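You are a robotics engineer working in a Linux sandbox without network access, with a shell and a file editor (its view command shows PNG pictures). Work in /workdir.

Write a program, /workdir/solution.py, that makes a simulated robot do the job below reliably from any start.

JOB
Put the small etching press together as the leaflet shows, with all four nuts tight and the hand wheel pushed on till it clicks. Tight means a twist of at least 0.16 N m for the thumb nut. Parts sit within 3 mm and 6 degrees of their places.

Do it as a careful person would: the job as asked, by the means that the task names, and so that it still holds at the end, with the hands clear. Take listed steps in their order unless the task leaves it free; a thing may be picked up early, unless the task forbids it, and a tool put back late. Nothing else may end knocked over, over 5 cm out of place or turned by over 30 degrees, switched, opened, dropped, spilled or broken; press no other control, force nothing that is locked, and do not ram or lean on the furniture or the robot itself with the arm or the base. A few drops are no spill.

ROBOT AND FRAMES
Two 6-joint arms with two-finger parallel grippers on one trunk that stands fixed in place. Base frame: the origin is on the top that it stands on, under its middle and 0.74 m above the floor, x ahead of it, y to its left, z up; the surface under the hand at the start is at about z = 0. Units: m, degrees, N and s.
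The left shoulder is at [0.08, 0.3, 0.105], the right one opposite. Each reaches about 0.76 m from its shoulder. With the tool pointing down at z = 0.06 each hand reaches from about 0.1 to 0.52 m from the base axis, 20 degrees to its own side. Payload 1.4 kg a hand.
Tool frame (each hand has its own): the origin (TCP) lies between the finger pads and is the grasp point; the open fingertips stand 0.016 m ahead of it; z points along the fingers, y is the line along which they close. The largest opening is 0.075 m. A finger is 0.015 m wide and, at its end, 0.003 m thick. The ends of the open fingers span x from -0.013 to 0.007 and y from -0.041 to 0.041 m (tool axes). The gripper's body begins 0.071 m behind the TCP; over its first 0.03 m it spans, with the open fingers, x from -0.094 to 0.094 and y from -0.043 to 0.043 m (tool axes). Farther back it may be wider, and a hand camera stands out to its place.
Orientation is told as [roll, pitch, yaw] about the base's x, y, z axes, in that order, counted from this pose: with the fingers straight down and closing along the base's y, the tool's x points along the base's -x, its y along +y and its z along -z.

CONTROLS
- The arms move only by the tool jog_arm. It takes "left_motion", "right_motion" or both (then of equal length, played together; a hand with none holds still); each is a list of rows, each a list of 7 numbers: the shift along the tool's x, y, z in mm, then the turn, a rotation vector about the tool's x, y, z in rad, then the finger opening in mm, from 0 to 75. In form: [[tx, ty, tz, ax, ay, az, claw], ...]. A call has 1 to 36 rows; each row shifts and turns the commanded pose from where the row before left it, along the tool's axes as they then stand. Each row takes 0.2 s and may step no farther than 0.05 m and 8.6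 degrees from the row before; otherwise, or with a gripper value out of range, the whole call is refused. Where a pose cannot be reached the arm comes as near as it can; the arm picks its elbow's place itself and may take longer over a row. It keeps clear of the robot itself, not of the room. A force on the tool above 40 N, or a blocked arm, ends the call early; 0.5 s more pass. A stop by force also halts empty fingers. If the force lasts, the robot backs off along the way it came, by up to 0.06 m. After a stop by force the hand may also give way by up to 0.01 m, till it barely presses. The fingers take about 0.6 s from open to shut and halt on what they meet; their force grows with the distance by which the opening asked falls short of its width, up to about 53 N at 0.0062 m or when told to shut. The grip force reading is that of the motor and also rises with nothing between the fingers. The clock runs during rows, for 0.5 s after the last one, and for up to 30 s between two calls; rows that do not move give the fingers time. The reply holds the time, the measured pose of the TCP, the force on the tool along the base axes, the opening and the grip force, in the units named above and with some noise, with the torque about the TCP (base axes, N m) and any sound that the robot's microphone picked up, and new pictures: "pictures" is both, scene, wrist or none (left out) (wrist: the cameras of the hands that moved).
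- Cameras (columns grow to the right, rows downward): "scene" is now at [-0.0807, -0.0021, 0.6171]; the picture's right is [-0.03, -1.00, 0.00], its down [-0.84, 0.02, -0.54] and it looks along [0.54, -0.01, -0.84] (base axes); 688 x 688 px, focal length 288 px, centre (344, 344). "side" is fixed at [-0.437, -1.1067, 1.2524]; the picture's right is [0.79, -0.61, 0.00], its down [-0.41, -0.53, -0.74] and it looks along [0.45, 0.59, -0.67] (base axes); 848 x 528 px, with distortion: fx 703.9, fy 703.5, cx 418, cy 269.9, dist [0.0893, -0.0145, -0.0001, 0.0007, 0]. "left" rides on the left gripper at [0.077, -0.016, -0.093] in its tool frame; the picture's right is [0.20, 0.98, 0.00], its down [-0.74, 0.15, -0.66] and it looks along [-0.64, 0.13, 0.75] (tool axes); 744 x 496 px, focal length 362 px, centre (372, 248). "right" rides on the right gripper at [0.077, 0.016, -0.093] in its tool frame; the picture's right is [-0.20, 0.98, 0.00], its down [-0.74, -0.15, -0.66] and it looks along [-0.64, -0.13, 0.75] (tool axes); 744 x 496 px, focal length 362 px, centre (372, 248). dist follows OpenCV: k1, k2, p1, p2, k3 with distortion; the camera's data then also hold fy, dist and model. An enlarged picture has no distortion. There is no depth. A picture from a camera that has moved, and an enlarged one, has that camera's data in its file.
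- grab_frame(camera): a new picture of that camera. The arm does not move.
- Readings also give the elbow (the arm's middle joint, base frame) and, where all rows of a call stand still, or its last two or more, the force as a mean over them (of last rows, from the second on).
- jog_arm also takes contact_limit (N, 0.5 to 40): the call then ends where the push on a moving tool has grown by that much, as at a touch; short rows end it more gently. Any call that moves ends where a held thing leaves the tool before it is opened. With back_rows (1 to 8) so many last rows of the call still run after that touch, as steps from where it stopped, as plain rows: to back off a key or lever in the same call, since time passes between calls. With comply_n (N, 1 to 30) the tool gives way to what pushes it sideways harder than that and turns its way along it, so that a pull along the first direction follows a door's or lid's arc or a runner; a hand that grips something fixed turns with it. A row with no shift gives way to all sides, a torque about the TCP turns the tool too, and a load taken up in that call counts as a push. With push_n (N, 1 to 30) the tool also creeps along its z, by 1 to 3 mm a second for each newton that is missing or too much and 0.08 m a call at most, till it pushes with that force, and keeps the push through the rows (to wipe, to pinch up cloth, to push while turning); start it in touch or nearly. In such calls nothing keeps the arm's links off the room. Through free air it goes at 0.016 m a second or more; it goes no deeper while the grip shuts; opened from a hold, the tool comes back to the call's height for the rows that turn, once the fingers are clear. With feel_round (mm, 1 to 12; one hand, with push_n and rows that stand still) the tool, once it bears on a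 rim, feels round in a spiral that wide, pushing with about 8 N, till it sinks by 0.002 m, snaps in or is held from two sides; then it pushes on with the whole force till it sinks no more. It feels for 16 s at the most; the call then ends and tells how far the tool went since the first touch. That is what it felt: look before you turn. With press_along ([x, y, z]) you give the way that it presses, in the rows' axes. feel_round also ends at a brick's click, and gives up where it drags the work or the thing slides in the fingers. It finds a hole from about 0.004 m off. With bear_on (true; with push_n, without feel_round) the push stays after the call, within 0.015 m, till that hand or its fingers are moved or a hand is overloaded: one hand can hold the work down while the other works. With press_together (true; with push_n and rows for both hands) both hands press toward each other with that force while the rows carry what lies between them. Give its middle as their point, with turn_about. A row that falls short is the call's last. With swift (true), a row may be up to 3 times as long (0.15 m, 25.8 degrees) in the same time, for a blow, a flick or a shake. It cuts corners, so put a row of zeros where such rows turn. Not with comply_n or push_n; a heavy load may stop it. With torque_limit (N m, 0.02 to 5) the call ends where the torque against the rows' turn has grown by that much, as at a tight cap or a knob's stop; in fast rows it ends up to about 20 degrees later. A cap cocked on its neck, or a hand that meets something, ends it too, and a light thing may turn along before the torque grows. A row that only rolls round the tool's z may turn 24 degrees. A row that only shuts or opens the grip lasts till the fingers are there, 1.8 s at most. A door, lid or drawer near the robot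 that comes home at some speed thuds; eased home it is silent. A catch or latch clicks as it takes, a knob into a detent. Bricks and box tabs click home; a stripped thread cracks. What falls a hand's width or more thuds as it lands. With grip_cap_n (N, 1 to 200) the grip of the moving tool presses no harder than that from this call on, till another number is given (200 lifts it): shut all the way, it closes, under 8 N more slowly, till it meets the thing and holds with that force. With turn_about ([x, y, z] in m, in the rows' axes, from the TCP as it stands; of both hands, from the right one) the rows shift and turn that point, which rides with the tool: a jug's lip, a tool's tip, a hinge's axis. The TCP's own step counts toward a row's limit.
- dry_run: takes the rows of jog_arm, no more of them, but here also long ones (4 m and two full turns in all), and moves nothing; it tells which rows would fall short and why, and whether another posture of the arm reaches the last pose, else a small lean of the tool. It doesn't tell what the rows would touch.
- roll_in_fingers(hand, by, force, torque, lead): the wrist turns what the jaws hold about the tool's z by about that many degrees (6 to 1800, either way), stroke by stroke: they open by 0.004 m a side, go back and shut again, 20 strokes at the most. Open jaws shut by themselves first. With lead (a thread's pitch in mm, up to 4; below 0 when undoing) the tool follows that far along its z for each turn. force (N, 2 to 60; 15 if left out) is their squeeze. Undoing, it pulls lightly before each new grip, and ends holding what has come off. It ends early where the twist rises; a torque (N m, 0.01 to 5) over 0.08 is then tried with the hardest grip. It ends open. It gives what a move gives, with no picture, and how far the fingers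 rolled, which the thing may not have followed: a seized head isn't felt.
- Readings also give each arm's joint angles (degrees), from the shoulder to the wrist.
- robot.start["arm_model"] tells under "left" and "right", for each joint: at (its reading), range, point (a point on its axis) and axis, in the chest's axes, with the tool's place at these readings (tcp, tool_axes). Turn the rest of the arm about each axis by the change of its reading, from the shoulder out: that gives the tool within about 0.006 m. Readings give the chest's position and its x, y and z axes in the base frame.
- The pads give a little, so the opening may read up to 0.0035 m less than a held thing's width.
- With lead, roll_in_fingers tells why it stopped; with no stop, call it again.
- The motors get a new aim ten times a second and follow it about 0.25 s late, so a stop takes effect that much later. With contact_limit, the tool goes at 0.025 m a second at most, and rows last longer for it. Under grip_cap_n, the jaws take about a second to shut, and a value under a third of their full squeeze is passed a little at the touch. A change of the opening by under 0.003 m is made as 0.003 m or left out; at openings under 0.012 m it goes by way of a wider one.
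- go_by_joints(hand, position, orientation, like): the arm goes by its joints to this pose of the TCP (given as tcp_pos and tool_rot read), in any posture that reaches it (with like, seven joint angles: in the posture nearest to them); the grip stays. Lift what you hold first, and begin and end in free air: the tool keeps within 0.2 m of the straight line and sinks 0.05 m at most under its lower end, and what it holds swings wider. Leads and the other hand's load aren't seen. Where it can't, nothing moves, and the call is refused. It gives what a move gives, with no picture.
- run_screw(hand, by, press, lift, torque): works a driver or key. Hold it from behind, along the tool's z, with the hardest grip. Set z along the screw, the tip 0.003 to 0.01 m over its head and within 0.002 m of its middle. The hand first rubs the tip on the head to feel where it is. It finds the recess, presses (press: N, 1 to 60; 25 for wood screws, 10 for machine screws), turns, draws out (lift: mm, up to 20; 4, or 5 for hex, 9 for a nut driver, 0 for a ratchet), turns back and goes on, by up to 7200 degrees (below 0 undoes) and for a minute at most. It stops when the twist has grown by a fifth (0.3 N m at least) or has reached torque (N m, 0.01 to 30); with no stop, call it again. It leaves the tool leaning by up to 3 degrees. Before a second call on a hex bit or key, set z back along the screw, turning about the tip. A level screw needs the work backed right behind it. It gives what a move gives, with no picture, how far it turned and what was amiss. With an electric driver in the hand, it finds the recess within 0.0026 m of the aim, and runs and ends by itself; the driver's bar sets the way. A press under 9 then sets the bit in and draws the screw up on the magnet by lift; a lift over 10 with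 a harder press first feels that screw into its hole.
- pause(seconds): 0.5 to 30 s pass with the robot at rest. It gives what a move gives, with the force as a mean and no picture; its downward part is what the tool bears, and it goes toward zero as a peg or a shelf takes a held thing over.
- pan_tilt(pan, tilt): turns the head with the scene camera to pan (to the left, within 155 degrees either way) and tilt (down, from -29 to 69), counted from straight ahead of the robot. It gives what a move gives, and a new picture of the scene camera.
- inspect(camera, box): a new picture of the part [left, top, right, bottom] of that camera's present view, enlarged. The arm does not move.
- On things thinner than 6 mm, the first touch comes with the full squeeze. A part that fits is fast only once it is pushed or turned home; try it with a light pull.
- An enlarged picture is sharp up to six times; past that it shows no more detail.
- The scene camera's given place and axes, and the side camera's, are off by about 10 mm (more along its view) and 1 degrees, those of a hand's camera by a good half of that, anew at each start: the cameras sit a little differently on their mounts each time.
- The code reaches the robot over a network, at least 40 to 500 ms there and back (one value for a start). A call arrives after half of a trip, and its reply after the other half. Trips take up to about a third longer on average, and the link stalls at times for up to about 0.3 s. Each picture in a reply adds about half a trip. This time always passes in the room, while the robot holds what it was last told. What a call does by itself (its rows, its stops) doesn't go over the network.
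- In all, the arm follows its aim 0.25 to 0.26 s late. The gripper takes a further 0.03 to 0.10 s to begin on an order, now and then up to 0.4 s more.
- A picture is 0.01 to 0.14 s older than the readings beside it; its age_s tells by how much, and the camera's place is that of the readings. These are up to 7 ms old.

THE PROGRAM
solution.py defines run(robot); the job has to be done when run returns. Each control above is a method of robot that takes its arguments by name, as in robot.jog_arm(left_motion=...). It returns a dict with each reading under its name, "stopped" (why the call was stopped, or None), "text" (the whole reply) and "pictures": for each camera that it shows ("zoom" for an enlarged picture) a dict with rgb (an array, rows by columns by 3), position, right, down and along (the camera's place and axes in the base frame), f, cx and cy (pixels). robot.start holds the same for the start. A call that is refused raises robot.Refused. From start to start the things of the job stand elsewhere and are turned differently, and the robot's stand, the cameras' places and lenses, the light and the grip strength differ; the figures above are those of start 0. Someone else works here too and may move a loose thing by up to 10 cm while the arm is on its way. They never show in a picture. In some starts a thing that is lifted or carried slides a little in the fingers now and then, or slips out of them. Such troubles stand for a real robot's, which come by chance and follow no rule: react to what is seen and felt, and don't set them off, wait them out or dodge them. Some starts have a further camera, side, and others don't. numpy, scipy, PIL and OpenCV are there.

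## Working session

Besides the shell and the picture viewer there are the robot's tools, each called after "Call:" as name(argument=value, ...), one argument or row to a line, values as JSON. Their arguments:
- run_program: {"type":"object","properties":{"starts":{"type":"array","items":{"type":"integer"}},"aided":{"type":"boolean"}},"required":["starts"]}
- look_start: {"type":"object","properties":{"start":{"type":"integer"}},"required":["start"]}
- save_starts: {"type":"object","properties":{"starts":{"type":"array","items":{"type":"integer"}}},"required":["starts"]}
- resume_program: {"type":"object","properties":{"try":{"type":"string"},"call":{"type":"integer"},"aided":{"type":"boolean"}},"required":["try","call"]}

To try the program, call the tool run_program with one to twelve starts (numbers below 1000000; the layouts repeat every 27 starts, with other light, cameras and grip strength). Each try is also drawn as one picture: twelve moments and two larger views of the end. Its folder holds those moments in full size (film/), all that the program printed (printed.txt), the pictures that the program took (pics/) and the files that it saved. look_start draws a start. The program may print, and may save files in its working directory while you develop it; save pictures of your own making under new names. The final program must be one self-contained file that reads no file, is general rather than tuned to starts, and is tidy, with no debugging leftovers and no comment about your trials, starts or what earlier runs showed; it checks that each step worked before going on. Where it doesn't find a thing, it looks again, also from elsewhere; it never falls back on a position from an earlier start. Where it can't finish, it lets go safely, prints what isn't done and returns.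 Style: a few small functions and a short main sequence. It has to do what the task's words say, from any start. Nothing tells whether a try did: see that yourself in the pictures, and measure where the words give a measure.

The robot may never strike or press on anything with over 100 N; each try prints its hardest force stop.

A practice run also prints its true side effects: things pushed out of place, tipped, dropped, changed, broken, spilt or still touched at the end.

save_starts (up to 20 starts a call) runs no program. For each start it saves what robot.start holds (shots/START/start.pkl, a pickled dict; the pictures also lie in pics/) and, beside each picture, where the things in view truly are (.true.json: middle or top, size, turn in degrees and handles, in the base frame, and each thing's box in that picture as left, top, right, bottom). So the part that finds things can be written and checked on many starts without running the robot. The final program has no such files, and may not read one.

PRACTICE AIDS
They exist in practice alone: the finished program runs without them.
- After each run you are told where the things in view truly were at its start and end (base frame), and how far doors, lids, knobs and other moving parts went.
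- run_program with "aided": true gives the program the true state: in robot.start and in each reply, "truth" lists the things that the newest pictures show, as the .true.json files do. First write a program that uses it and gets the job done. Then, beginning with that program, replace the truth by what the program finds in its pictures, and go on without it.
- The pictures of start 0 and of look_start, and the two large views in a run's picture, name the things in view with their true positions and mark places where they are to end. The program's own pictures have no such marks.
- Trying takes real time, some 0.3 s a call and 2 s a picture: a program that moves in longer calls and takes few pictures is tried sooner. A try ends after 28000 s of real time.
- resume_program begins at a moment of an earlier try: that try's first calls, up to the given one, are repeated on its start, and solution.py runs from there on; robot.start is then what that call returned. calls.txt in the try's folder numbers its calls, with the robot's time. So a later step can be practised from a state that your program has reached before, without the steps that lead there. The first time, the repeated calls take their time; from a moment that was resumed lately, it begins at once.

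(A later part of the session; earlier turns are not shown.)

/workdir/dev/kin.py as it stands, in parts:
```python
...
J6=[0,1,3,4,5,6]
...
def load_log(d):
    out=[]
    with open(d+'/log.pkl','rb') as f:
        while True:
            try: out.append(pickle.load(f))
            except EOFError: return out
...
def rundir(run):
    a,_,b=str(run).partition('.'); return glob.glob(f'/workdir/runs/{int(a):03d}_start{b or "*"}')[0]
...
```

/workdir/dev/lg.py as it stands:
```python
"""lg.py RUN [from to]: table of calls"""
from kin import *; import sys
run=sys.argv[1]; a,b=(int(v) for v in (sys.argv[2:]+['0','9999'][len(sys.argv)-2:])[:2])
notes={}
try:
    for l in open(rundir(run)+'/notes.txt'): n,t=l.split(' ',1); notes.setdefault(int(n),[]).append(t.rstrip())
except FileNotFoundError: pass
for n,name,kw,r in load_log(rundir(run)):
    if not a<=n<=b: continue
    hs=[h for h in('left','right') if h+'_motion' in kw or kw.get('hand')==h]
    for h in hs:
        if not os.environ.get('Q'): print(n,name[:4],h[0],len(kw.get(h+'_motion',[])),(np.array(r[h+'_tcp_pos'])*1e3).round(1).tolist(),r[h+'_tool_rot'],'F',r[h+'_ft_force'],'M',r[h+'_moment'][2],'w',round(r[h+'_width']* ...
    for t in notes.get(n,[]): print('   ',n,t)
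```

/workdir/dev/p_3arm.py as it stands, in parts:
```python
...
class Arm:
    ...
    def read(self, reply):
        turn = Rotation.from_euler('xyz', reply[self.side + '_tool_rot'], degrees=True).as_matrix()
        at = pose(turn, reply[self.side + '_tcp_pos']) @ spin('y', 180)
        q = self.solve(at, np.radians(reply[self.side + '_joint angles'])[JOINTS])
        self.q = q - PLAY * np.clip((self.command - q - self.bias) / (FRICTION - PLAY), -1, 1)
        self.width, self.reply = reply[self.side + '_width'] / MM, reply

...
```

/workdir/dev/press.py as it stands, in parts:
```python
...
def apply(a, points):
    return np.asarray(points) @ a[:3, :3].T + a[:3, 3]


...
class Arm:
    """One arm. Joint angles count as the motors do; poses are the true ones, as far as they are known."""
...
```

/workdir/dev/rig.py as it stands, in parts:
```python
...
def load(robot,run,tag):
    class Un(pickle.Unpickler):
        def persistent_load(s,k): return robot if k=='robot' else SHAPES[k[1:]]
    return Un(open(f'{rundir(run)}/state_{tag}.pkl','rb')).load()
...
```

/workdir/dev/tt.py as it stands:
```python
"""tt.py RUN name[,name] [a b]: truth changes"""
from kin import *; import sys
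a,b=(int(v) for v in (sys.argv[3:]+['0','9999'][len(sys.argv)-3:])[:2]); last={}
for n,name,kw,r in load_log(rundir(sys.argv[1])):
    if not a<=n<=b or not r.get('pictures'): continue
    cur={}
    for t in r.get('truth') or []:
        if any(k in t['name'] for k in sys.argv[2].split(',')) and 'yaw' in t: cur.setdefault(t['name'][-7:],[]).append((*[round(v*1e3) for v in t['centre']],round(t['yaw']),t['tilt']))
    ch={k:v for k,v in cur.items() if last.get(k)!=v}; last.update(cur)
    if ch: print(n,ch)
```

```bash
cd /workdir/dev; python3 tt.py 26.0 "wheel" 0 2000| cut -c1-200 | head -40; J=1 python3 lg.py 26.0 837 890 | grep -v "follow miss" | cut -c1-220
```

```text
0 {'d wheel': [(259, -312, 20, -92, 0)]}
853 {'d wheel': [(258, -311, 48, -92, 0)]}
870 {'d wheel': [(382, -16, 15, -45, 0)]}
932 {'d wheel': [(408, -32, 17, -51, 49)]}
961 {'d wheel': [(409, -29, 18, -40, 51)]}
963 {'d wheel': [(409, -30, 18, -40, 51)]}
969 {'d wheel': [(409, -28, 41, -40, 50)]}
973 {'d wheel': [(211, 97, 58, 1, 91)]}
975 {'d wheel': [(211, 97, 60, 1, 91)]}
977 {'d wheel': [(211, 94, 63, 1, 91)]}
979 {'d wheel': [(209, 73, 64, 1, 91)]}
981 {'d wheel': [(208, 67, 62, 0, 90)]}
983 {'d wheel': [(208, 67, 63, 0, 90)]}
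985 {'d wheel': [(208, 67, 63, 0, 91)]}
989 {'d wheel': [(209, 66, 64, 1, 91)]}
991 {'d wheel': [(209, 66, 63, 1, 91)]}
993 {'d wheel': [(208, 65, 65, 1, 91)]}
995 {'d wheel': [(211, 64, 65, 1, 91)]}
997 {'d wheel': [(209, 66, 63, 1, 91)]}
999 {'d wheel': [(209, 65, 64, 1, 91)]}
1004 {'d wheel': [(209, 46, 62, -2, 90)]}
1009 {'d wheel': [(210, 46, 62, -2, 89)]}
1032 {'d wheel': [(209, 45, 62, -1, 90)]}
    837 match shape29 0.88 moved [-0.5 0.2 0.0 | -0.4 -0.3 -0.1]
    837 match thumb nut 0.79 moved [0.0 -0.2 -0.1 | -0.0 -0.0 -0.1]
    837 SEAT thumb nut [0.0 -0.2 -0.1 | -0.0 -0.0 -0.1] 0.79 [([0.234, 0.019, 0.095], -57.0, 0), ([0.182, 0.021, 0.095], -139.0, 0), ([0.231, -0.063, 0.095], 176.0, 0), ([0.179, -0.061, 0.095], -164.0, 0)] [([0.207, -0.0
838 jog_ r 1 [165.3, -67.3, 77.0] [1.9, -2.6, 156.4] F [0.2, 0.1, 1.6] M 0.03 w 73.6 0 ('q', [73.6, -0.5, 115.7, 66.3, 87.2, -82.9])  
839 jog_ r 6 [166.1, -66.8, 139.5] [2.6, -2.6, 156.5] F [-1.3, -6.2, -4.6] M 0.0 w 73.6 0 ('q', [73.5, -0.7, 101.7, 81.3, 87.1, -83.1])  
840 jog_ r 34 [265.8, -298.3, 142.9] [1.4, -2.3, -2.5] F [5.5, 0.8, 3.9] M 0.05 w 73.6 0 ('q', [-0.9, -6.8, 106.6, 77.9, 88.7, 1.6])  
841 jog_ r 5 [265.1, -293.7, 99.6] [2.6, -1.3, -2.4] F [0.1, -1.7, 4.0] M 0.08 w 73.6 0 ('q', [-0.8, -6.1, 116.0, 68.7, 87.4, 1.7])  
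    842 match hand wheel 0.88 moved [-8.9 -14.9 -0.3 | -0.9 0.9 -0.1]
    842 match hand wheel 0.56 moved [-15.0 -15.5 -3.2 | -3.2 -7.4 0.7]
    842 match hand wheel 0.89 moved [-9.1 -15.0 -3.3 | 17.4 -10.5 -0.1]
    842 match hand wheel 0.88 moved [-8.9 -15.0 -3.3 | 18.2 11.1 -0.7]
    842 match hand wheel 0.67 moved [-3.1 -16.0 -4.6 | -2.5 8.6 -1.4]
    842 match hand wheel 0.87 moved [-8.9 -14.8 -3.3 | -19.3 12.5 -0.4]
    842 match hand wheel 0.54 moved [-10.6 -9.4 -5.5 | -8.4 -4.7 -0.3]
843 jog_ r 5 [258.3, -312.8, 76.5] [0.9, -0.7, -2.8] F [2.2, 1.7, 3.0] M -0.06 w 73.6 0 ('q', [-4.1, -6.0, 121.2, 64.0, 89.1, -1.3])  
844 jog_ r 3 [259.0, -309.6, 64.9] [0.9, -0.7, -1.9] F [-0.2, -0.7, 3.7] M -0.03 w 73.6 0 ('q', [-3.3, -5.3, 123.3, 61.3, 89.1, -1.3])  
    845 match hand wheel 0.89 moved [0.5 -0.6 -0.4 | -0.2 -0.3 -0.0]
    845 STEER [-0.7 1.9 7.8 | 0.2 0.4 0.5]
846 jog_ r 9 [260.8, -309.5, 56.8] [0.8, -1.0, -2.2] F [-0.5, -1.4, 4.3] M 0.1 w 73.6 0 ('q', [-3.2, -4.6, 124.6, 59.1, 89.2, -1.0])  
    847 match hand wheel 0.87 moved [0.6 0.4 -0.3 | 0.2 -0.0 0.1]
    847 STEER [0.8 1.9 -0.1 | 0.0 0.2 0.2]
848 jog_ r 9 [260.2, -311.2, 56.6] [0.2, -0.9, -2.2] F [-1.9, -0.7, 1.7] M 0.04 w 73.6 0 ('q', [-3.1, -4.6, 124.6, 59.1, 89.7, -0.9])  
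    849 match hand wheel 0.87 moved [-0.1 -0.6 -0.1 | -0.1 -0.0 0.0]
    849 STEER [0.1 0.1 -0.3 | -0.5 0.3 0.1]
850 jog_ r 8 [260.8, -311.4, 38.3] [0.2, -0.9, -2.2] F [-0.4, 0.1, 3.3] M 0.06 w 73.6 0 ('q', [-3.2, -3.1, 127.7, 54.6, 89.8, -1.0])  
851 jog_ r 1 [260.7, -311.4, 38.2] [0.2, -0.9, -2.2] F [-0.1, -0.2, 6.1] M -0.01 w 55.2 53 ('q', [-3.2, -3.1, 127.7, 54.6, 89.8, -1.0])  
852 jog_ r 6 [259.0, -311.5, 67.2] [0.2, -0.8, -2.3] F [1.1, -0.6, -5.2] M 0.07 w 55.2 53 ('q', [-3.2, -5.5, 122.9, 61.7, 89.8, -0.9])  
    853 match hand wheel 0.82 moved [-0.1 0.4 0.1 | 0.3 0.2 -0.0]
    853 HELD [0.9 0.4 -0.5 | -0.8 -0.1 0.2]
854 jog_ r 4 [259.6, -311.3, 102.1] [0.2, -1.2, -2.3] F [0.3, -0.4, -5.2] M 0.06 w 55.2 53 ('q', [-3.2, -7.0, 116.2, 69.7, 89.8, -0.9])  
855 jog_ r 22 [377.8, -8.9, 106.0] [1.8, -4.6, 45.2] F [-11.7, -11.6, -6.1] M -0.1 w 55.2 53 ('q', [42.0, 46.5, 43.0, 86.1, 88.0, -3.2])  
856 jog_ r 5 [381.8, -9.7, 54.7] [0.5, -2.1, 44.7] F [-0.6, 0.0, 2.9] M 0.11 w 55.2 52 ('q', [42.1, 48.1, 52.2, 77.6, 89.4, -2.6])  
857 jog_ r 8 [379.6, -8.1, 46.5] [1.3, -2.0, 44.6] F [1.7, 1.0, 2.6] M 0.11 w 55.2 53 ('q', [42.1, 48.2, 54.0, 75.9, 88.6, -2.5])  
    857 LOWER [1.0 1.3 11.9 | 0.0 -0.3 -0.2]
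858 jog_ r 8 [378.9, -10.0, 35.6] [1.3, -1.5, 44.9] F [3.2, 3.0, 2.4] M -0.1 w 55.2 52 ('q', [42.1, 48.2, 56.4, 73.9, 88.7, -2.8])  
    858 LOWER [-1.2 0.5 0.9 | 0.1 0.2 -0.1]
859 jog_ r 5 [378.8, -9.6, 34.4] [1.3, -1.5, 44.9] F [1.0, 1.0, 4.1] M -0.06 w 55.2 53 ('q', [42.1, 48.3, 56.6, 73.7, 88.7, -2.8])  
    859 LOWER [-0.9 1.0 -0.2 | 0.1 0.2 0.0]
860 jog_ r 2 [379.0, -10.3, 35.1] [1.2, -1.4, 44.8] F [-5.0, -3.6, -0.9] M 0.0 w 55.2 53 ('q', [42.0, 48.2, 56.6, 73.8, 88.8, -2.7])  
861 jog_ r 2 [379.4, -10.4, 35.2] [1.2, -1.5, 44.8] F [2.0, 1.4, 0.6] M -0.02 w 55.2 53 ('q', [42.0, 48.2, 56.5, 73.8, 88.8, -2.8])  
862 jog_ r 1 [379.5, -10.5, 35.2] [1.1, -1.5, 44.7] F [0.7, 2.0, 0.8] M 0.0 w 68.0 0 ('q', [42.0, 48.2, 56.6, 73.8, 88.8, -2.7])  
863 jog_ r 7 [377.6, -11.5, 82.8] [1.2, -1.4, 44.9] F [10.8, 8.9, 4.1] M 0.05 w 68.0 0 ('q', [42.1, 49.0, 44.3, 85.4, 88.8, -2.8])  
864 jog_ r 6 [378.2, -11.8, 140.3] [0.7, -9.5, 44.8] F [2.0, 1.3, -2.5] M 0.02 w 68.0 0 ('q', [42.0, 41.2, 43.8, 85.4, 88.8, -2.8])  
865 go_b r 0 [378.5, -12.1, 140.4] [0.7, -9.6, 44.8] F [-0.2, -0.1, -4.7] M 0.02 w 68.0 0 ('q', [41.9, 41.2, 43.9, 85.4, 88.8, -2.8])  
866 jog_ r 35 [90.3, -565.3, 153.1] [2.5, -2.1, -85.7] F [1.5, -8.0, 3.3] M 0.06 w 68.0 0 ('q', [-85.1, 6.8, 90.7, 80.3, 87.5, 0.6])  
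867 jog_ l 1 [72.9, 554.1, 155.0] [1.7, -0.1, 84.0] F [0.0, 0.7, 0.7] M 0.04 w 74.4 0 ('q', [-85.7, 5.9, 91.6, 82.4, 91.7, -1.7])  
868 jog_ l 35 [380.2, -15.3, 140.3] [-9.0, 33.4, 42.7] F [-13.1, 6.5, -4.2] M -0.06 w 74.4 0 ('q', [27.9, 43.2, 53.8, 85.3, 55.6, 72.6])  
869 jog_ l 5 [382.9, -16.8, 88.1] [-4.3, 33.4, 41.0] F [-10.6, 5.3, -2.8] M 0.09 w 74.4 0 ('q', [28.5, 51.6, 50.8, 86.0, 57.3, 68.3])  
    870 match hand wheel 0.84 moved [-1.6 1.1 -0.3 | 0.0 -0.7 -0.1]
    870 match hand wheel 0.88 moved [-5.1 3.4 -3.0 | -9.5 -7.4 0.5]
    870 match hand wheel 0.89 moved [-5.0 1.6 -3.0 | 6.8 -13.4 -1.4]
    870 match hand wheel 0.88 moved [-2.2 -0.4 -2.7 | 17.8 -4.9 -0.1]
    870 match hand wheel 0.90 moved [-0.3 0.2 -2.6 | 13.4 11.5 0.3]
    870 match hand wheel 0.91 moved [0.2 1.2 -2.7 | -5.2 16.0 -0.0]
    870 match hand wheel 0.86 moved [-1.8 3.6 -3.6 | -14.9 5.6 0.2]
871 jog_ l 36 [376.0, -28.2, 65.2] [7.3, 36.9, -129.8] F [0.9, -0.1, 2.7] M 0.05 w 74.4 0 ('q', [62.9, 52.3, 56.5, 79.5, 126.7, -66.5])  
872 jog_ l 2 [376.2, -31.0, 67.4] [4.8, 38.8, -134.4] F [-2.9, 6.4, 0.5] M 0.08 w 74.4 0 ('q', [63.5, 52.6, 56.5, 80.0, 128.1, -69.5])  
873 jog_ l 3 [376.7, -31.3, 67.8] [5.1, 39.2, -134.5] F [2.1, -8.9, 9.7] M 0.47 w 74.0 0 ('q', [63.6, 52.6, 56.7, 79.7, 128.6, -69.6])  
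    874 match hand wheel 0.78 moved [1.4 -0.4 2.4 | -0.5 3.5 -0.1]
    874 STEER [3.5 3.9 15.9 | 3.4 2.4 -0.4]
875 jog_ l 11 [377.9, -29.5, 61.8] [2.5, 36.3, -136.1] F [0.8, 0.2, 6.9] M -0.03 w 74.4 0 ('q', [62.6, 52.7, 56.2, 80.0, 125.5, -71.6])  
    876 match hand wheel 0.80 moved [-0.7 -0.0 0.0 | -0.5 0.8 -0.0]
    876 STEER [2.1 2.8 9.6 | 1.4 0.4 -0.4]
877 jog_ l 10 [378.4, -29.2, 59.2] [1.9, 35.5, -136.4] F [2.5, -5.1, 10.3] M 0.34 w 74.0 0 ('q', [62.3, 52.8, 56.0, 80.0, 124.6, -72.0])  
    878 match hand wheel 0.81 moved [0.5 0.4 -0.5 | 0.5 0.2 -0.0]
    878 STEER [2.3 2.5 7.5 | 1.4 -0.6 -0.2]
879 jog_ l 10 [378.8, -29.3, 58.5] [1.5, 35.3, -136.8] F [2.0, -6.0, 11.7] M 0.38 w 74.0 0 ('q', [62.2, 53.0, 55.8, 80.1, 124.4, -72.3])  
    880 match hand wheel 0.81 moved [0.3 0.4 -0.1 | 0.2 0.1 0.0]
    880 STEER [2.5 2.8 6.9 | 1.3 -0.8 -0.4]
881 jog_ l 10 [378.8, -29.4, 58.7] [1.1, 35.7, -137.0] F [1.1, -2.5, 11.3] M 0.26 w 74.0 0 ('q', [62.3, 53.5, 55.0, 80.8, 124.7, -72.2])  
    882 match hand wheel 0.84 moved [-0.4 -0.1 0.0 | 0.0 0.1 0.0]
    882 STEER [2.5 2.8 7.2 | 1.1 -0.4 -0.5]
883 jog_ l 9 [379.1, -28.2, 57.5] [0.4, 35.5, -137.2] F [-0.5, 2.1, 12.3] M 0.36 w 74.0 0 ('q', [62.1, 54.0, 54.2, 81.7, 124.3, -72.2])  
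    884 match hand wheel 0.79 moved [0.9 1.2 -0.2 | -0.2 -0.6 -0.0]
885 jog_ l 11 [379.2, -27.4, 55.9] [1.1, 35.7, -136.9] F [3.5, -12.0, 23.0] M 0.85 w 73.6 0 ('q', [62.1, 53.2, 56.2, 80.0, 124.6, -72.2])  
886 jog_ l 1 [363.8, -13.2, 53.1] [-8.0, 37.0, -143.7] F [-3.6, -3.7, 20.5] M -0.13 w 0.0 38 ('q', [63.0, 53.5, 57.8, 85.2, 124.4, -72.9])  
    886 TROUBLE the hand wheel is not in the fingers
887 jog_ l 2 [363.0, -12.4, 55.6] [-8.4, 37.0, -144.2] F [0.9, -3.8, 2.9] M 0.08 w 0.0 36 ('q', [63.1, 53.2, 57.7, 85.7, 124.4, -73.1])  
888 jog_ l 2 [363.0, -12.3, 55.8] [-8.4, 37.0, -144.2] F [3.3, -10.0, 3.8] M 0.14 w 0.0 37 ('q', [63.1, 53.2, 57.7, 85.7, 124.4, -73.2])  
889 jog_ l 1 [365.4, -15.4, 56.1] [-6.9, 37.1, -143.3] F [2.1, -4.4, 2.9] M 0.22 w 12.0 0 ('q', [63.1, 53.1, 57.7, 84.6, 124.7, -73.1])  
890 jog_ l 11 [363.3, -11.8, 134.8] [-0.7, 37.6, -145.8] F [4.9, -11.1, 1.3] M 0.07 w 12.0 0 ('q', [63.8, 40.7, 61.3, 85.1, 127.0, -79.3])  
```

```bash
cd /workdir/dev; python3 tt.py 26.2 "wheel" 0 2000| cut -c1-200 | head -40; J=1 python3 lg.py 26.2 1199 1265 | grep -v "follow miss" | cut -c1-200 | head -80; python3 - <<'E'
import json,glob
for s in range(14):
    th={}
    for f in glob.glob(f'/workdir/shots/{s}/pics/*.true.json'):
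        d=json.load(open(f)); d=d if isinstance(d,list) else d.get('things',d)
        for t in d:
            if 'wheel' in t['name'] or 'tray' in t['name'] or 'frame' in t['name']: th[t['name'],tuple(t['centre'])]=(t.get('yaw'),t.get('tilt'))
    print(s,[(k[0][-5:],k[1],v) for k,v in sorted(th.items())])
E
```

```text
0 {'d wheel': [(186, -281, 15, 138, 0)]}
1234 {'d wheel': [(189, -281, 44, 138, 2)]}
1252 {'d wheel': [(398, -29, 15, -120, 0)]}
1276 {'d wheel': [(400, -30, 15, -120, 0)]}
    1199 match shape28 0.86 moved [-0.9 0.5 0.1 | -0.0 -0.3 0.3]
    1199 match thumb nut 0.78 moved [0.4 0.2 0.1 | -0.2 -0.2 -0.1]
    1199 SEAT thumb nut [0.4 0.2 0.1 | -0.2 -0.2 -0.1] 0.78 [([0.252, 0.022, 0.095], 137.0, 0), ([0.2, 0.022, 0.095], -44.0, 0), ([0.251, -0.06, 0.095], 31.0, 0), ([0.199, -0.06, 0.095], -94.0, 0)] [(
1200 jog_ r 1 [182.7, -60.2, 78.0] [0.1, 0.5, 153.6] F [-2.6, -2.1, 4.4] M 0.01 w 74.2 0 ('q', [72.5, 1.3, 114.1, 64.7, 90.5, -81.1])  
1201 jog_ r 6 [182.0, -60.9, 143.4] [0.2, 0.2, 153.8] F [-1.6, -6.1, -3.9] M 0.0 w 74.5 0 ('q', [72.4, 0.2, 100.3, 79.7, 90.2, -81.4])  
1202 jog_ r 18 [201.9, -273.8, 146.7] [-4.9, -2.0, 77.2] F [2.6, 2.7, 4.0] M 0.1 w 74.5 0 ('q', [26.0, -27.6, 120.2, 82.2, 91.5, -51.1])  
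1203 jog_ r 5 [199.3, -276.7, 94.4] [-3.5, -0.9, 77.2] F [-1.2, 2.4, 4.5] M -0.08 w 74.5 0 ('q', [25.4, -27.8, 132.4, 72.1, 91.5, -51.8])  
    1204 match hand wheel 0.78 moved [-18.2 -4.0 -1.4 | -0.1 1.2 0.2]
    1204 match hand wheel 0.77 moved [-18.0 -3.8 -4.5 | -16.2 15.5 -0.2]
    1204 match hand wheel 0.63 moved [-17.9 3.0 -4.6 | -3.8 -5.7 -1.7]
    1204 match hand wheel 0.80 moved [-18.4 -4.0 -4.2 | -4.7 -19.8 0.2]
    1204 match hand wheel 0.80 moved [-18.3 -4.2 -4.2 | 16.0 -13.2 0.2]
    1204 match hand wheel 0.79 moved [-18.1 -4.2 -4.2 | 20.4 7.9 0.2]
    1204 match hand wheel 0.79 moved [-18.0 -4.0 -4.4 | 4.3 22.3 0.4]
1205 jog_ r 5 [187.4, -274.5, 74.8] [-4.0, -2.2, 77.8] F [3.7, 1.3, 3.7] M 0.06 w 74.5 0 ('q', [27.6, -31.5, 138.4, 68.5, 90.9, -50.2])  
1206 jog_ r 3 [186.4, -277.7, 58.0] [-2.5, -1.3, 77.2] F [-1.2, 2.4, 3.7] M -0.09 w 74.5 0 ('q', [26.2, -29.6, 141.5, 65.4, 90.6, -51.0])  
    1207 match hand wheel 0.82 moved [0.6 0.2 0.3 | 0.1 -0.6 -0.1]
    1207 STEER [-2.4 0.8 5.2 | 1.4 0.8 -0.5]
1208 jog_ r 10 [187.8, -272.8, 60.1] [-3.6, -3.8, 78.6] F [2.8, 3.0, 2.8] M -0.12 w 74.5 0 ('q', [26.4, -31.8, 141.7, 64.9, 89.2, -52.0])  ["right hand out of reach, approached as far as the arm can: 
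    1208 TROUBLE the right arm was stopped (out of reach)
1209 jog_ l 2 [85.0, 576.5, 154.8] [0.8, -5.4, 90.9] F [-0.9, -4.5, -2.9] M 0.03 w 40.3 0 ('q', [-85.0, 6.2, 90.6, 77.9, 91.4, 5.9])  
1210 jog_ l 2 [84.3, 576.4, 154.8] [1.0, -5.5, 91.0] F [-1.3, 0.6, 0.9] M 0.01 w 40.3 0 ('q', [-85.0, 6.2, 90.6, 77.9, 91.6, 5.9])  
1211 jog_ l 3 [84.3, 576.4, 154.8] [1.0, -5.5, 91.0] F [-1.1, 0.4, 0.7] M -0.01 w 40.3 0 ('q', [-85.0, 6.2, 90.6, 77.9, 91.6, 5.9])  
1212 jog_ r 2 [187.6, -272.8, 59.8] [-3.6, -3.8, 78.6] F [3.0, 3.7, 2.3] M -0.09 w 74.5 0 ('q', [26.4, -31.8, 141.8, 64.8, 89.2, -52.1])  
1213 jog_ r 2 [187.5, -272.9, 59.7] [-3.6, -3.8, 78.6] F [3.4, 2.8, 2.1] M -0.06 w 74.5 0 ('q', [26.4, -31.8, 141.8, 64.8, 89.2, -52.1])  
1214 jog_ r 11 [188.7, -273.3, 138.7] [-3.6, -3.9, 78.9] F [-3.0, -2.7, -5.1] M -0.01 w 74.5 0 ('q', [26.1, -30.9, 123.3, 82.3, 89.1, -52.6])  
1215 jog_ l 4 [89.4, 586.2, 153.5] [-0.3, -6.3, 90.2] F [-0.1, -7.7, -4.5] M 0.1 w 40.3 0 ('q', [-84.8, 7.5, 89.4, 76.8, 90.2, 5.3])  
1216 go_b r 0 [187.3, -274.1, 141.7] [-3.1, -3.4, 78.8] F [-3.0, -3.0, -6.3] M 0.01 w 74.5 0 ('q', [26.1, -30.5, 122.6, 83.4, 89.2, -52.6])  
1217 jog_ r 36 [83.4, -572.4, 153.8] [-1.6, -4.3, -84.0] F [0.2, 7.6, -3.8] M 0.07 w 74.5 0 ('q', [-84.1, 6.2, 90.9, 78.5, 91.6, -0.1])  
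1218 jog_ r 2 [77.9, -574.5, 153.6] [-1.5, -4.4, -86.1] F [-0.6, 6.3, -3.8] M 0.09 w 74.5 0 ('q', [-85.4, 6.6, 90.5, 78.5, 91.6, 0.7])  
    1221 TRUTH [('press frame', [0.226, -0.019, 0.05], 180.0, 0), ('lower roller', [0.225, -0.018, 0.025], 180.0, 90), ('bed plate', [0.226, -0.019, 0.042], 0.0, 0), ('felt pad', [0.23, -0.018, 0.047]
1222 jog_ r 1 [77.9, -574.6, 153.7] [-1.5, -4.4, -86.1] F [-0.6, 6.9, -2.9] M 0.15 w 74.5 0 ('q', [-85.4, 6.6, 90.5, 78.5, 91.6, 0.7])  
1223 jog_ r 23 [193.6, -285.8, 144.2] [3.6, -4.4, -57.4] F [2.5, -2.6, 4.1] M 0.1 w 74.5 0 ('q', [-7.1, -29.8, 121.5, 82.7, 91.0, 50.1])  
1224 jog_ r 5 [191.7, -287.6, 91.5] [1.4, -3.2, -57.9] F [-0.8, 0.5, 4.2] M 0.07 w 74.5 0 ('q', [-7.4, -29.1, 133.2, 72.7, 91.6, 50.4])  
    1225 match hand wheel 0.81 moved [-10.0 0.8 -2.7 | -0.2 1.1 -0.2]
    1225 match hand wheel 0.51 moved [-4.7 6.6 -5.9 | -2.1 2.8 0.1]
    1225 match hand wheel 0.44 moved [-11.0 3.4 -3.6 | -8.0 -1.1 0.2]
    1225 match hand wheel 0.59 moved [-12.4 2.2 -3.6 | -0.3 -13.7 -0.9]
    1225 match hand wheel 0.82 moved [-10.1 0.7 -5.7 | 15.9 -13.4 -0.5]
    1225 match hand wheel 0.58 moved [-7.9 -5.1 -6.1 | 6.2 2.3 -0.3]
    1225 match hand wheel 0.82 moved [-9.8 0.8 -5.7 | 4.5 22.2 -0.3]
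1226 jog_ r 5 [185.6, -287.1, 69.5] [2.0, -3.6, -58.0] F [5.0, 1.2, 3.3] M 0.04 w 74.5 0 ('q', [-7.5, -31.3, 139.3, 68.1, 91.5, 50.3])  
1227 jog_ r 3 [186.0, -288.1, 55.4] [1.3, -3.0, -58.5] F [-0.4, 0.3, 4.2] M 0.02 w 74.5 0 ('q', [-8.1, -29.6, 141.8, 65.0, 91.5, 50.3])  
    1228 match hand wheel 0.82 moved [-0.1 0.1 0.5 | 0.4 -0.0 0.0]
    1228 STEER [0.6 -0.7 5.2 | -0.7 0.4 -0.7]
1229 jog_ r 10 [185.1, -286.5, 48.9] [1.3, -2.7, -57.8] F [-0.2, -2.2, 4.5] M 0.1 w 74.5 0 ('q', [-7.8, -29.4, 143.2, 63.4, 91.2, 50.0])  
    1230 match hand wheel 0.80 moved [-0.2 0.9 0.2 | -0.0 0.1 0.0]
    1230 STEER [-0.4 -1.0 -1.3 | -0.5 0.7 -0.1]
1231 jog_ r 8 [185.6, -287.2, 31.7] [0.9, -2.6, -58.1] F [-0.6, 0.4, 4.0] M 0.04 w 74.5 0 ('q', [-7.8, -27.8, 146.5, 58.9, 91.4, 50.2])  
1232 jog_ r 1 [185.8, -287.4, 31.2] [0.9, -2.6, -58.1] F [0.3, -0.1, 4.6] M -0.04 w 54.7 53 ('q', [-7.9, -27.6, 146.5, 58.8, 91.4, 50.1])  
1233 jog_ r 6 [188.7, -287.6, 61.2] [1.8, -3.4, -57.9] F [0.6, -1.8, -6.1] M 0.04 w 54.7 53 ('q', [-7.7, -29.8, 140.5, 65.7, 91.4, 50.1])  
    1234 match hand wheel 0.83 moved [0.5 -0.1 0.8 | -0.2 -0.3 -0.0]
    1234 HELD [0.0 0.4 -1.2 | -1.1 -1.0 -0.3]
1235 jog_ r 5 [189.0, -288.0, 103.9] [2.0, -3.5, -58.0] F [0.7, -0.9, -5.1] M 0.05 w 54.7 53 ('q', [-7.9, -30.4, 131.1, 75.5, 91.4, 50.0])  
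1236 jog_ r 26 [406.8, -3.0, 106.4] [-3.2, -9.5, 44.2] F [-12.9, -13.0, -7.9] M -0.04 w 54.7 53 ('q', [41.8, 48.4, 39.2, 82.8, 92.8, -2.4])  
1237 jog_ r 5 [393.0, -13.8, 53.9] [-2.8, -2.1, 44.5] F [3.1, 1.9, 2.1] M 0.01 w 54.7 53 ('q', [42.0, 50.0, 49.0, 78.7, 92.7, -2.5])  
1238 jog_ r 9 [398.4, -15.3, 42.1] [-2.9, -2.7, 44.0] F [8.1, 9.4, 0.7] M -0.05 w 54.7 54 ('q', [41.4, 50.0, 51.7, 75.5, 92.8, -2.6])  
    1238 LOWER [-4.4 -1.9 4.0 | -0.1 1.1 0.1]
1239 jog_ r 7 [398.2, -15.6, 37.2] [-2.9, -2.6, 43.8] F [7.6, 7.4, 2.1] M 0.06 w 54.7 53 ('q', [41.3, 50.0, 52.8, 74.5, 92.8, -2.4])  
    1239 LOWER [-4.9 -2.4 -0.9 | -0.1 1.2 -0.0]
1240 jog_ r 6 [395.7, -12.2, 37.5] [-2.6, -2.7, 44.1] F [8.7, 6.4, 3.2] M 0.02 w 54.7 53 ('q', [41.7, 49.9, 52.9, 74.4, 92.4, -2.4])  
    1240 LOWER [-4.5 -1.5 -0.5 | -0.1 1.1 -0.0]
1241 jog_ r 2 [396.0, -15.3, 36.7] [-2.7, -2.3, 44.0] F [-7.1, -6.8, -2.8] M 0.02 w 54.7 53 ('q', [41.5, 49.8, 53.3, 74.5, 92.6, -2.5])  
1242 jog_ r 2 [396.7, -15.7, 36.7] [-2.7, -2.4, 43.9] F [-3.0, -2.3, -3.4] M -0.02 w 54.7 53 ('q', [41.4, 49.9, 53.2, 74.5, 92.6, -2.5])  
1243 jog_ r 1 [396.3, -15.7, 36.7] [-2.8, -2.3, 44.0] F [-6.4, -5.8, -2.3] M 0.04 w 67.7 0 ('q', [41.5, 49.8, 53.2, 74.5, 92.7, -2.5])  
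1244 jog_ r 7 [400.4, -13.1, 79.7] [-2.8, -4.1, 44.0] F [9.0, 8.6, 1.3] M 0.01 w 67.7 0 ('q', [41.3, 50.5, 41.9, 83.3, 92.6, -2.6])  
1245 jog_ r 6 [407.8, -8.6, 144.8] [-3.6, -14.1, 44.7] F [0.8, 2.0, -2.9] M -0.08 w 67.7 0 ('q', [41.3, 43.7, 38.6, 83.4, 92.8, -3.3])  
1246 go_b r 0 [409.9, -5.1, 152.1] [-3.7, -15.7, 44.9] F [-0.3, 0.0, -3.6] M -0.06 w 67.7 0 ('q', [41.4, 43.6, 37.1, 83.4, 92.8, -3.3])  
1247 jog_ r 35 [79.1, -570.7, 156.4] [-1.0, -4.4, -86.2] F [1.7, -7.5, 4.2] M 0.05 w 67.7 0 ('q', [-85.4, 5.7, 90.8, 79.0, 91.1, 0.8])  
1248 jog_ l 1 [90.4, 590.5, 154.8] [-0.7, -7.0, 89.9] F [1.0, -1.4, -0.1] M 0.11 w 74.3 0 ('q', [-84.8, 7.9, 88.6, 76.5, 90.0, 5.1])  
1249 jog_ l 36 [476.6, 270.8, 153.1] [20.7, 13.5, -60.3] F [-11.6, 5.2, -4.9] M 0.06 w 74.3 0 ('q', [17.4, 34.5, 59.0, 81.4, 114.1, -46.5])  
1250 jog_ l 16 [386.8, -50.8, 148.7] [18.9, 30.7, -125.4] F [1.8, -1.8, 1.7] M 0.07 w 74.3 0 ('q', [62.7, 47.6, 44.1, 83.6, 125.2, -69.4])  
1251 jog_ l 5 [392.2, -49.7, 88.1] [14.1, 30.9, -123.9] F [-2.0, 5.4, 0.0] M -0.08 w 74.3 0 ('q', [61.6, 54.9, 44.0, 82.2, 123.6, -65.9])  
    1252 match hand wheel 0.84 moved [-8.6 -2.8 3.1 | -0.1 -1.0 -0.2]
    1252 match hand wheel 0.90 moved [-10.0 -1.5 0.5 | -12.6 -13.0 -0.2]
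    1252 match hand wheel 0.94 moved [-11.2 -4.4 0.5 | 1.4 -15.5 0.9]
    1252 match hand wheel 0.93 moved [-9.8 -5.9 0.6 | 13.0 -3.4 0.2]
    1252 match hand wheel 0.91 moved [-6.9 -5.0 0.5 | 9.9 10.5 -0.4]
    1252 match hand wheel 0.90 moved [-6.9 -2.1 1.0 | -4.2 16.1 -0.2]
    1252 match hand wheel 0.87 moved [-8.2 -1.4 0.7 | -18.0 3.7 -0.4]
0 [(' tray', (0.365, -0.23, 0.008), (-90.0, 0)), ('wheel', (0.259, -0.312, 0.02), (-92.0, 0)), ('frame', (0.338, 0.038, 0.05), (-142.0, 0)), (' tray', (0.374, 0.318, 0.007), (-93.0, 0))]
1 [(' tray', (0.365, -0.28, 0.008), (-90.0, 0)), ('wheel', (0.303, -0.384, 0.02), (-105.0, 0)), ('frame', (0.375, 0.021, 0.05), (-160.0, 0)), (' tray', (0.369, 0.272, 0.007), (-87.0, 0))]
2 [(' tray', (0.365, -0.28, 0.008), (-90.0, 0)), ('wheel', (0.186, -0.281, 0.015), (138.0, 0)), ('frame', (0.415, -0.025, 0.05), (-117.0, 0)), (' tray', (0.368, 0.249, 0.007), (-87.0, 0))]
3 [(' tray', (0.365, -0.28, 0.008), (-90.0, 0)), ('wheel', (0.3, -0.36, 0.02), (-90.0, 0)), ('frame', (0.38, 0.016, 0.05), (-17.0, 0)), (' tray', (0.37, 0.25, 0.007), (-91.0, 0))]
4 [(' tray', (0.365, -0.33, 0.008), (-90.0, 0)), ('wheel', (0.208, -0.394, 0.015), (135.0, 0)), ('frame', (0.353, -0.067, 0.05), (136.0, 0)), (' tray', (0.367, 0.208, 0.007), (-89.0, 0))]
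5 [(' tray', (0.369, -0.285, 0.008), (-91.0, 0)), ('wheel', (0.179, -0.305, 0.015), (-83.0, 0)), ('frame', (0.355, -0.047, 0.05), (-168.0, 0)), (' tray', (0.37, 0.218, 0.007), (-91.0, 0))]
6 [(' tray', (0.365, -0.28, 0.008), (-90.0, 0)), ('wheel', (0.3, -0.36, 0.02), (-90.0, 0)), ('frame', (0.348, -0.015, 0.05), (-84.0, 0)), (' tray', (0.365, 0.26, 0.007), (-90.0, 0))]
7 [(' tray', (0.365, -0.28, 0.008), (-90.0, 0)), ('wheel', (0.228, -0.387, 0.015), (18.0, 0)), ('frame', (0.384, -0.003, 0.05), (171.0, 0)), (' tray', (0.366, 0.217, 0.007), (-92.0, 0))]
8 [(' tray', (0.36, -0.261, 0.008), (-86.0, 0)), ('wheel', (0.279, -0.36, 0.02), (18.0, 0)), ('frame', (0.363, 0.016, 0.05), (17.0, 0)), (' tray', (0.365, 0.26, 0.007), (-90.0, 0))]
9 [(' tray', (0.365, -0.28, 0.008), (-90.0, 0)), ('wheel', (0.222, -0.259, 0.015), (-7.0, 0)), ('frame', (0.358, -0.005, 0.05), (172.0, 0)), (' tray', (0.374, 0.27, 0.007), (-89.0, 0))]
10 [(' tray', (0.365, -0.23, 0.008), (-90.0, 0)), ('wheel', (0.211, -0.341, 0.015), (-50.0, 0)), ('frame', (0.391, 0.037, 0.05), (114.0, 0)), (' tray', (0.368, 0.303, 0.007), (-91.0, 0))]
11 [(' tray', (0.315, -0.18, 0.008), (-90.0, 0)), ('wheel', (0.112, -0.16, 0.015), (-136.0, 0)), ('frame', (0.288, 0.086, 0.05), (-120.0, 0)), (' tray', (0.317, 0.362, 0.007), (-88.0, 0))]
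12 [(' tray', (0.365, -0.23, 0.008), (-90.0, 0)), ('wheel', (0.21, -0.336, 0.015), (54.0, 0)), ('frame', (0.377, 0.046, 0.05), (160.0, 0)), (' tray', (0.365, 0.287, 0.007), (-87.0, 0))]
13 [(' tray', (0.363, -0.279, 0.008), (-95.0, 0)), ('wheel', (0.299, -0.385, 0.02), (-30.0, 0)), ('frame', (0.358, 0.009, 0.05), (179.0, 0)), (' tray', (0.367, 0.252, 0.007), (-86.0, 0))]
```

```bash
cd /workdir/dev; python3 - <<'E'
from kin import *
import glob,re,collections
for d in sorted(glob.glob('/workdir/runs/0*')):
    run=d.split('/')[-1]; r=f"{int(run[:3])}.{run.split('start')[1]}"
    try: L=load_log(d)
    except Exception as e: continue
    for n,name,kw,rep in L:
        for l in rep['text'].split('\n'):
            if 'out of reach' in l and ' 0.000' not in l:
                h='left' if l.startswith('left') else 'right'
                if 'short' in l or 1: print(r,n,rep[h+'_tcp_pos'],rep[h+'_tool_rot'],np.array(rep[h+'_joint angles'])[J6].tolist(),l[45:300])
E
```

```text
6.0 19 [0.2264, -0.3109, 0.0769] [0.3, -11.4, 0.4] [-3.7, -24.3, 133.6, 59.3, 88.9, -4.0]  the arm can: row 2 (row 2: the arm would meet the robot's body; short by 0.003 m and 1.0 degrees)
6.0 31 [0.3188, -0.2401, 0.1303] [4.5, 8.3, 25.0] [13.3, 16.2, 87.0, 85.8, 87.3, -11.6]  the arm can: row 6 (row 6: joint 4 at its end (1 is at the shoulder); short by 0.027 m and 7.0 degrees)
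6.0 33 [0.3228, -0.1975, 0.1292] [5.7, 7.7, 30.1] [20.3, 19.6, 82.6, 86.3, 85.7, -9.8]  the arm can: row 2 (row 2: joint 4 at its end (1 is at the shoulder); short by 0.01 m and 1.0 degrees)
6.0 37 [0.3771, -0.2235, 0.1175] [8.2, 2.5, 61.1] [16.9, 26.2, 75.0, 86.3, 85.9, -44.3]  the arm can: row 9 (row 9: joint 4 at its end (1 is at the shoulder); short by 0.008 m and 4.0 degrees)
8.3 49 [0.2817, 0.0109, 0.0287] [0.7, -4.0, -50.5] [49.8, 25.0, 95.5, 59.6, 94.0, 100.2]  the arm can: row 1 (row 1: the arm can't take that pose from this posture; short by 0.0 m and 4.0 degrees)
26.2 1208 [0.1878, -0.2728, 0.0601] [-3.6, -3.8, 78.6] [26.4, -31.8, 141.7, 64.9, 89.2, -52.0]  the arm can: row 5 (row 5: the arm would meet the robot's body; short by 0.009 m and 4.0 degrees)
26.4 796 [0.1722, 0.0307, 0.1118] [0.4, 1.6, -33.1] [63.3, 14.6, 91.4, 73.4, 88.5, 96.4]  the arm can: row 1 (row 1: the arm can't take that pose from this posture; short by 0.0 m and 3.0 degrees)
```

```bash
cd /workdir/dev; python3 - <<'E'
from rig import *
from kin import *
class R: pass
def info(run,ns):
    L=load_log(rundir(run)); 
    st=pickle.load(open('/workdir/shots/2/start.pkl','rb')); r=R(); r.start=st
    a=Arm(r,'right')
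    for n,name,kw,rep in L:
        if n in ns:
            a.read(rep); T=a.pose
            pts=apply(T,[(0.077,.016,-.093),(.094,.043,-.075),(.094,-.043,-.075)])
            print(run,n,np.degrees(a.q).round(0),[(round(norm(p[:2]-a.points[0,:2]),3),round(norm(p[:2]-(.08,-.3)),3),round(p[2],3)) for p in pts])
    print(a.points.round(3))
info('6.0',[17,18,19]); info('26.2',[1205,1206,1208,1226,1227,1229,1231])
for s in (4,5):
    L=load_log(rundir(f'26.{s}'))
    b=sorted([(rep['right_joint angles'][3],n) for n,name,kw,rep in L if 'right_joint angles' in rep])[-3:]; info(f'26.{s}',[n for _,n in b])
E
```

```text
6.0 17 [ -4.  -5. 116.  68.  89.  -4.] [(np.float64(0.129), np.float64(0.109), np.float64(0.185)), (np.float64(0.115), np.float64(0.096), np.float64(0.167)), (np.float64(0.128), np.float64(0.11), np.float64(0.166))]Traceback (most recent call last):
  File "<stdin>", line 14, in <module>
  File "<stdin>", line 10, in info
  File "/workdir/dev/press.py", line 412, in read
    turn = Rotation.from_euler('xyz', reply[self.side + '_tool_rot'], degrees=True).as_matrix()
                                      ~~~~~^^^^^^^^^^^^^^^^^^^^^^^^^
KeyError: 'right_tool_rot'
```

```bash
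cd /workdir/dev; python3 - <<'E'
from rig import *
from kin import *
class R: pass
def info(run,ns):
    L=load_log(rundir(run)); 
    st=pickle.load(open('/workdir/shots/2/start.pkl','rb')); r=R(); r.start=st
    a=Arm(r,'right')
    for n,name,kw,rep in L:
        if n in ns and 'right_tool_rot' in rep:
            a.read(rep); T=a.pose
            pts=apply(T,[(0.077,.016,-.093),(.094,.043,-.075),(.094,-.043,-.075)])
            print(run,n,np.degrees(a.q).round(0),np.array([(norm(p[:2]-a.points[0,:2]),norm(p[:2]-(.08,-.3)),p[2]) for p in pts]).round(3).tolist())
    return a
info('6.0',[17,18,19]); a=info('26.2',[1205,1206,1208,1226,1227,1229,1231])
for s in (4,5):
    L=load_log(rundir(f'26.{s}'))
    b=sorted([(rep['right_joint angles'][3],n) for n,name,kw,rep in L if 'right_joint angles' in rep])[-3:]; info(f'26.{s}',[n for _,n in b])
print(a.points.round(3),a.axes.round(2),a.tool.round(3))
E
```

```text
6.0 17 [ -4.  -5. 116.  68.  89.  -4.] [[0.129, 0.109, 0.185], [0.115, 0.096, 0.167], [0.128, 0.11, 0.166]]
6.0 19 [ -4. -24. 134.  59.  89.  -4.] [[0.072, 0.052, 0.153], [0.066, 0.05, 0.132], [0.081, 0.068, 0.131]]
26.2 1205 [ 28. -32. 138.  69.  91. -50.] [[0.101, 0.084, 0.164], [0.084, 0.072, 0.143], [0.163, 0.146, 0.149]]
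26.2 1206 [ 26. -30. 142.  65.  91. -51.] [[0.103, 0.086, 0.149], [0.086, 0.073, 0.129], [0.165, 0.148, 0.133]]
26.2 1208 [ 27. -32. 142.  65.  89. -52.] [[0.103, 0.086, 0.147], [0.086, 0.073, 0.126], [0.165, 0.148, 0.131]]
26.2 1226 [ -8. -31. 139.  68.  92.  50.] [[0.129, 0.115, 0.157], [0.159, 0.147, 0.139], [0.08, 0.074, 0.136]]
26.2 1227 [ -8. -30. 142.  65.  92.  50.] [[0.13, 0.116, 0.144], [0.16, 0.147, 0.126], [0.081, 0.074, 0.124]]
26.2 1229 [ -8. -29. 143.  63.  91.  50.] [[0.129, 0.116, 0.138], [0.16, 0.147, 0.12], [0.08, 0.074, 0.118]]
26.2 1231 [ -8. -28. 146.  59.  92.  50.] [[0.13, 0.117, 0.121], [0.16, 0.148, 0.102], [0.081, 0.074, 0.101]]
26.4 1192 [ 29. -29. 151.  26.  42. -51.] [[0.154, 0.137, 0.053], [0.133, 0.118, 0.029], [0.211, 0.193, 0.03]]
26.4 1194 [ 37. -29. 152.  16.  47. -40.] [[0.166, 0.15, 0.056], [0.148, 0.135, 0.031], [0.22, 0.203, 0.034]]
26.4 1207 [ 31. -29. 151.  23.  45. -47.] [[0.157, 0.14, 0.054], [0.137, 0.122, 0.029], [0.213, 0.195, 0.031]]
26.5 692 [-32.  -7. 131.  55.  90. -23.] [[0.113, 0.101, 0.129], [0.084, 0.07, 0.111], [0.149, 0.143, 0.11]]
26.5 694 [-32.  -5. 134.  51.  90. -23.] [[0.114, 0.102, 0.112], [0.084, 0.071, 0.094], [0.149, 0.144, 0.094]]
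26.5 695 [-32.  -5. 134.  50.  90. -23.] [[0.114, 0.102, 0.112], [0.084, 0.071, 0.093], [0.149, 0.144, 0.094]]
[[ 0.06  -0.3    0.064]
 [ 0.08  -0.3    0.105]
 [ 0.195 -0.299  0.343]
 [ 0.446 -0.296  0.362]
 [ 0.485 -0.296  0.288]
 [ 0.445 -0.296  0.252]] [[ 0.    0.    1.  ]
 [-0.01  1.    0.  ]
 [-0.01  1.    0.  ]
 [-0.01  1.    0.  ]
 [-1.   -0.01  0.01]
 [-0.01  0.02 -1.  ]] [[-1.     0.01  -0.006  0.401]
 [ 0.01   1.     0.022 -0.292]
 [ 0.006  0.022 -1.     0.122]
 [ 0.     0.     0.     1.   ]]
```

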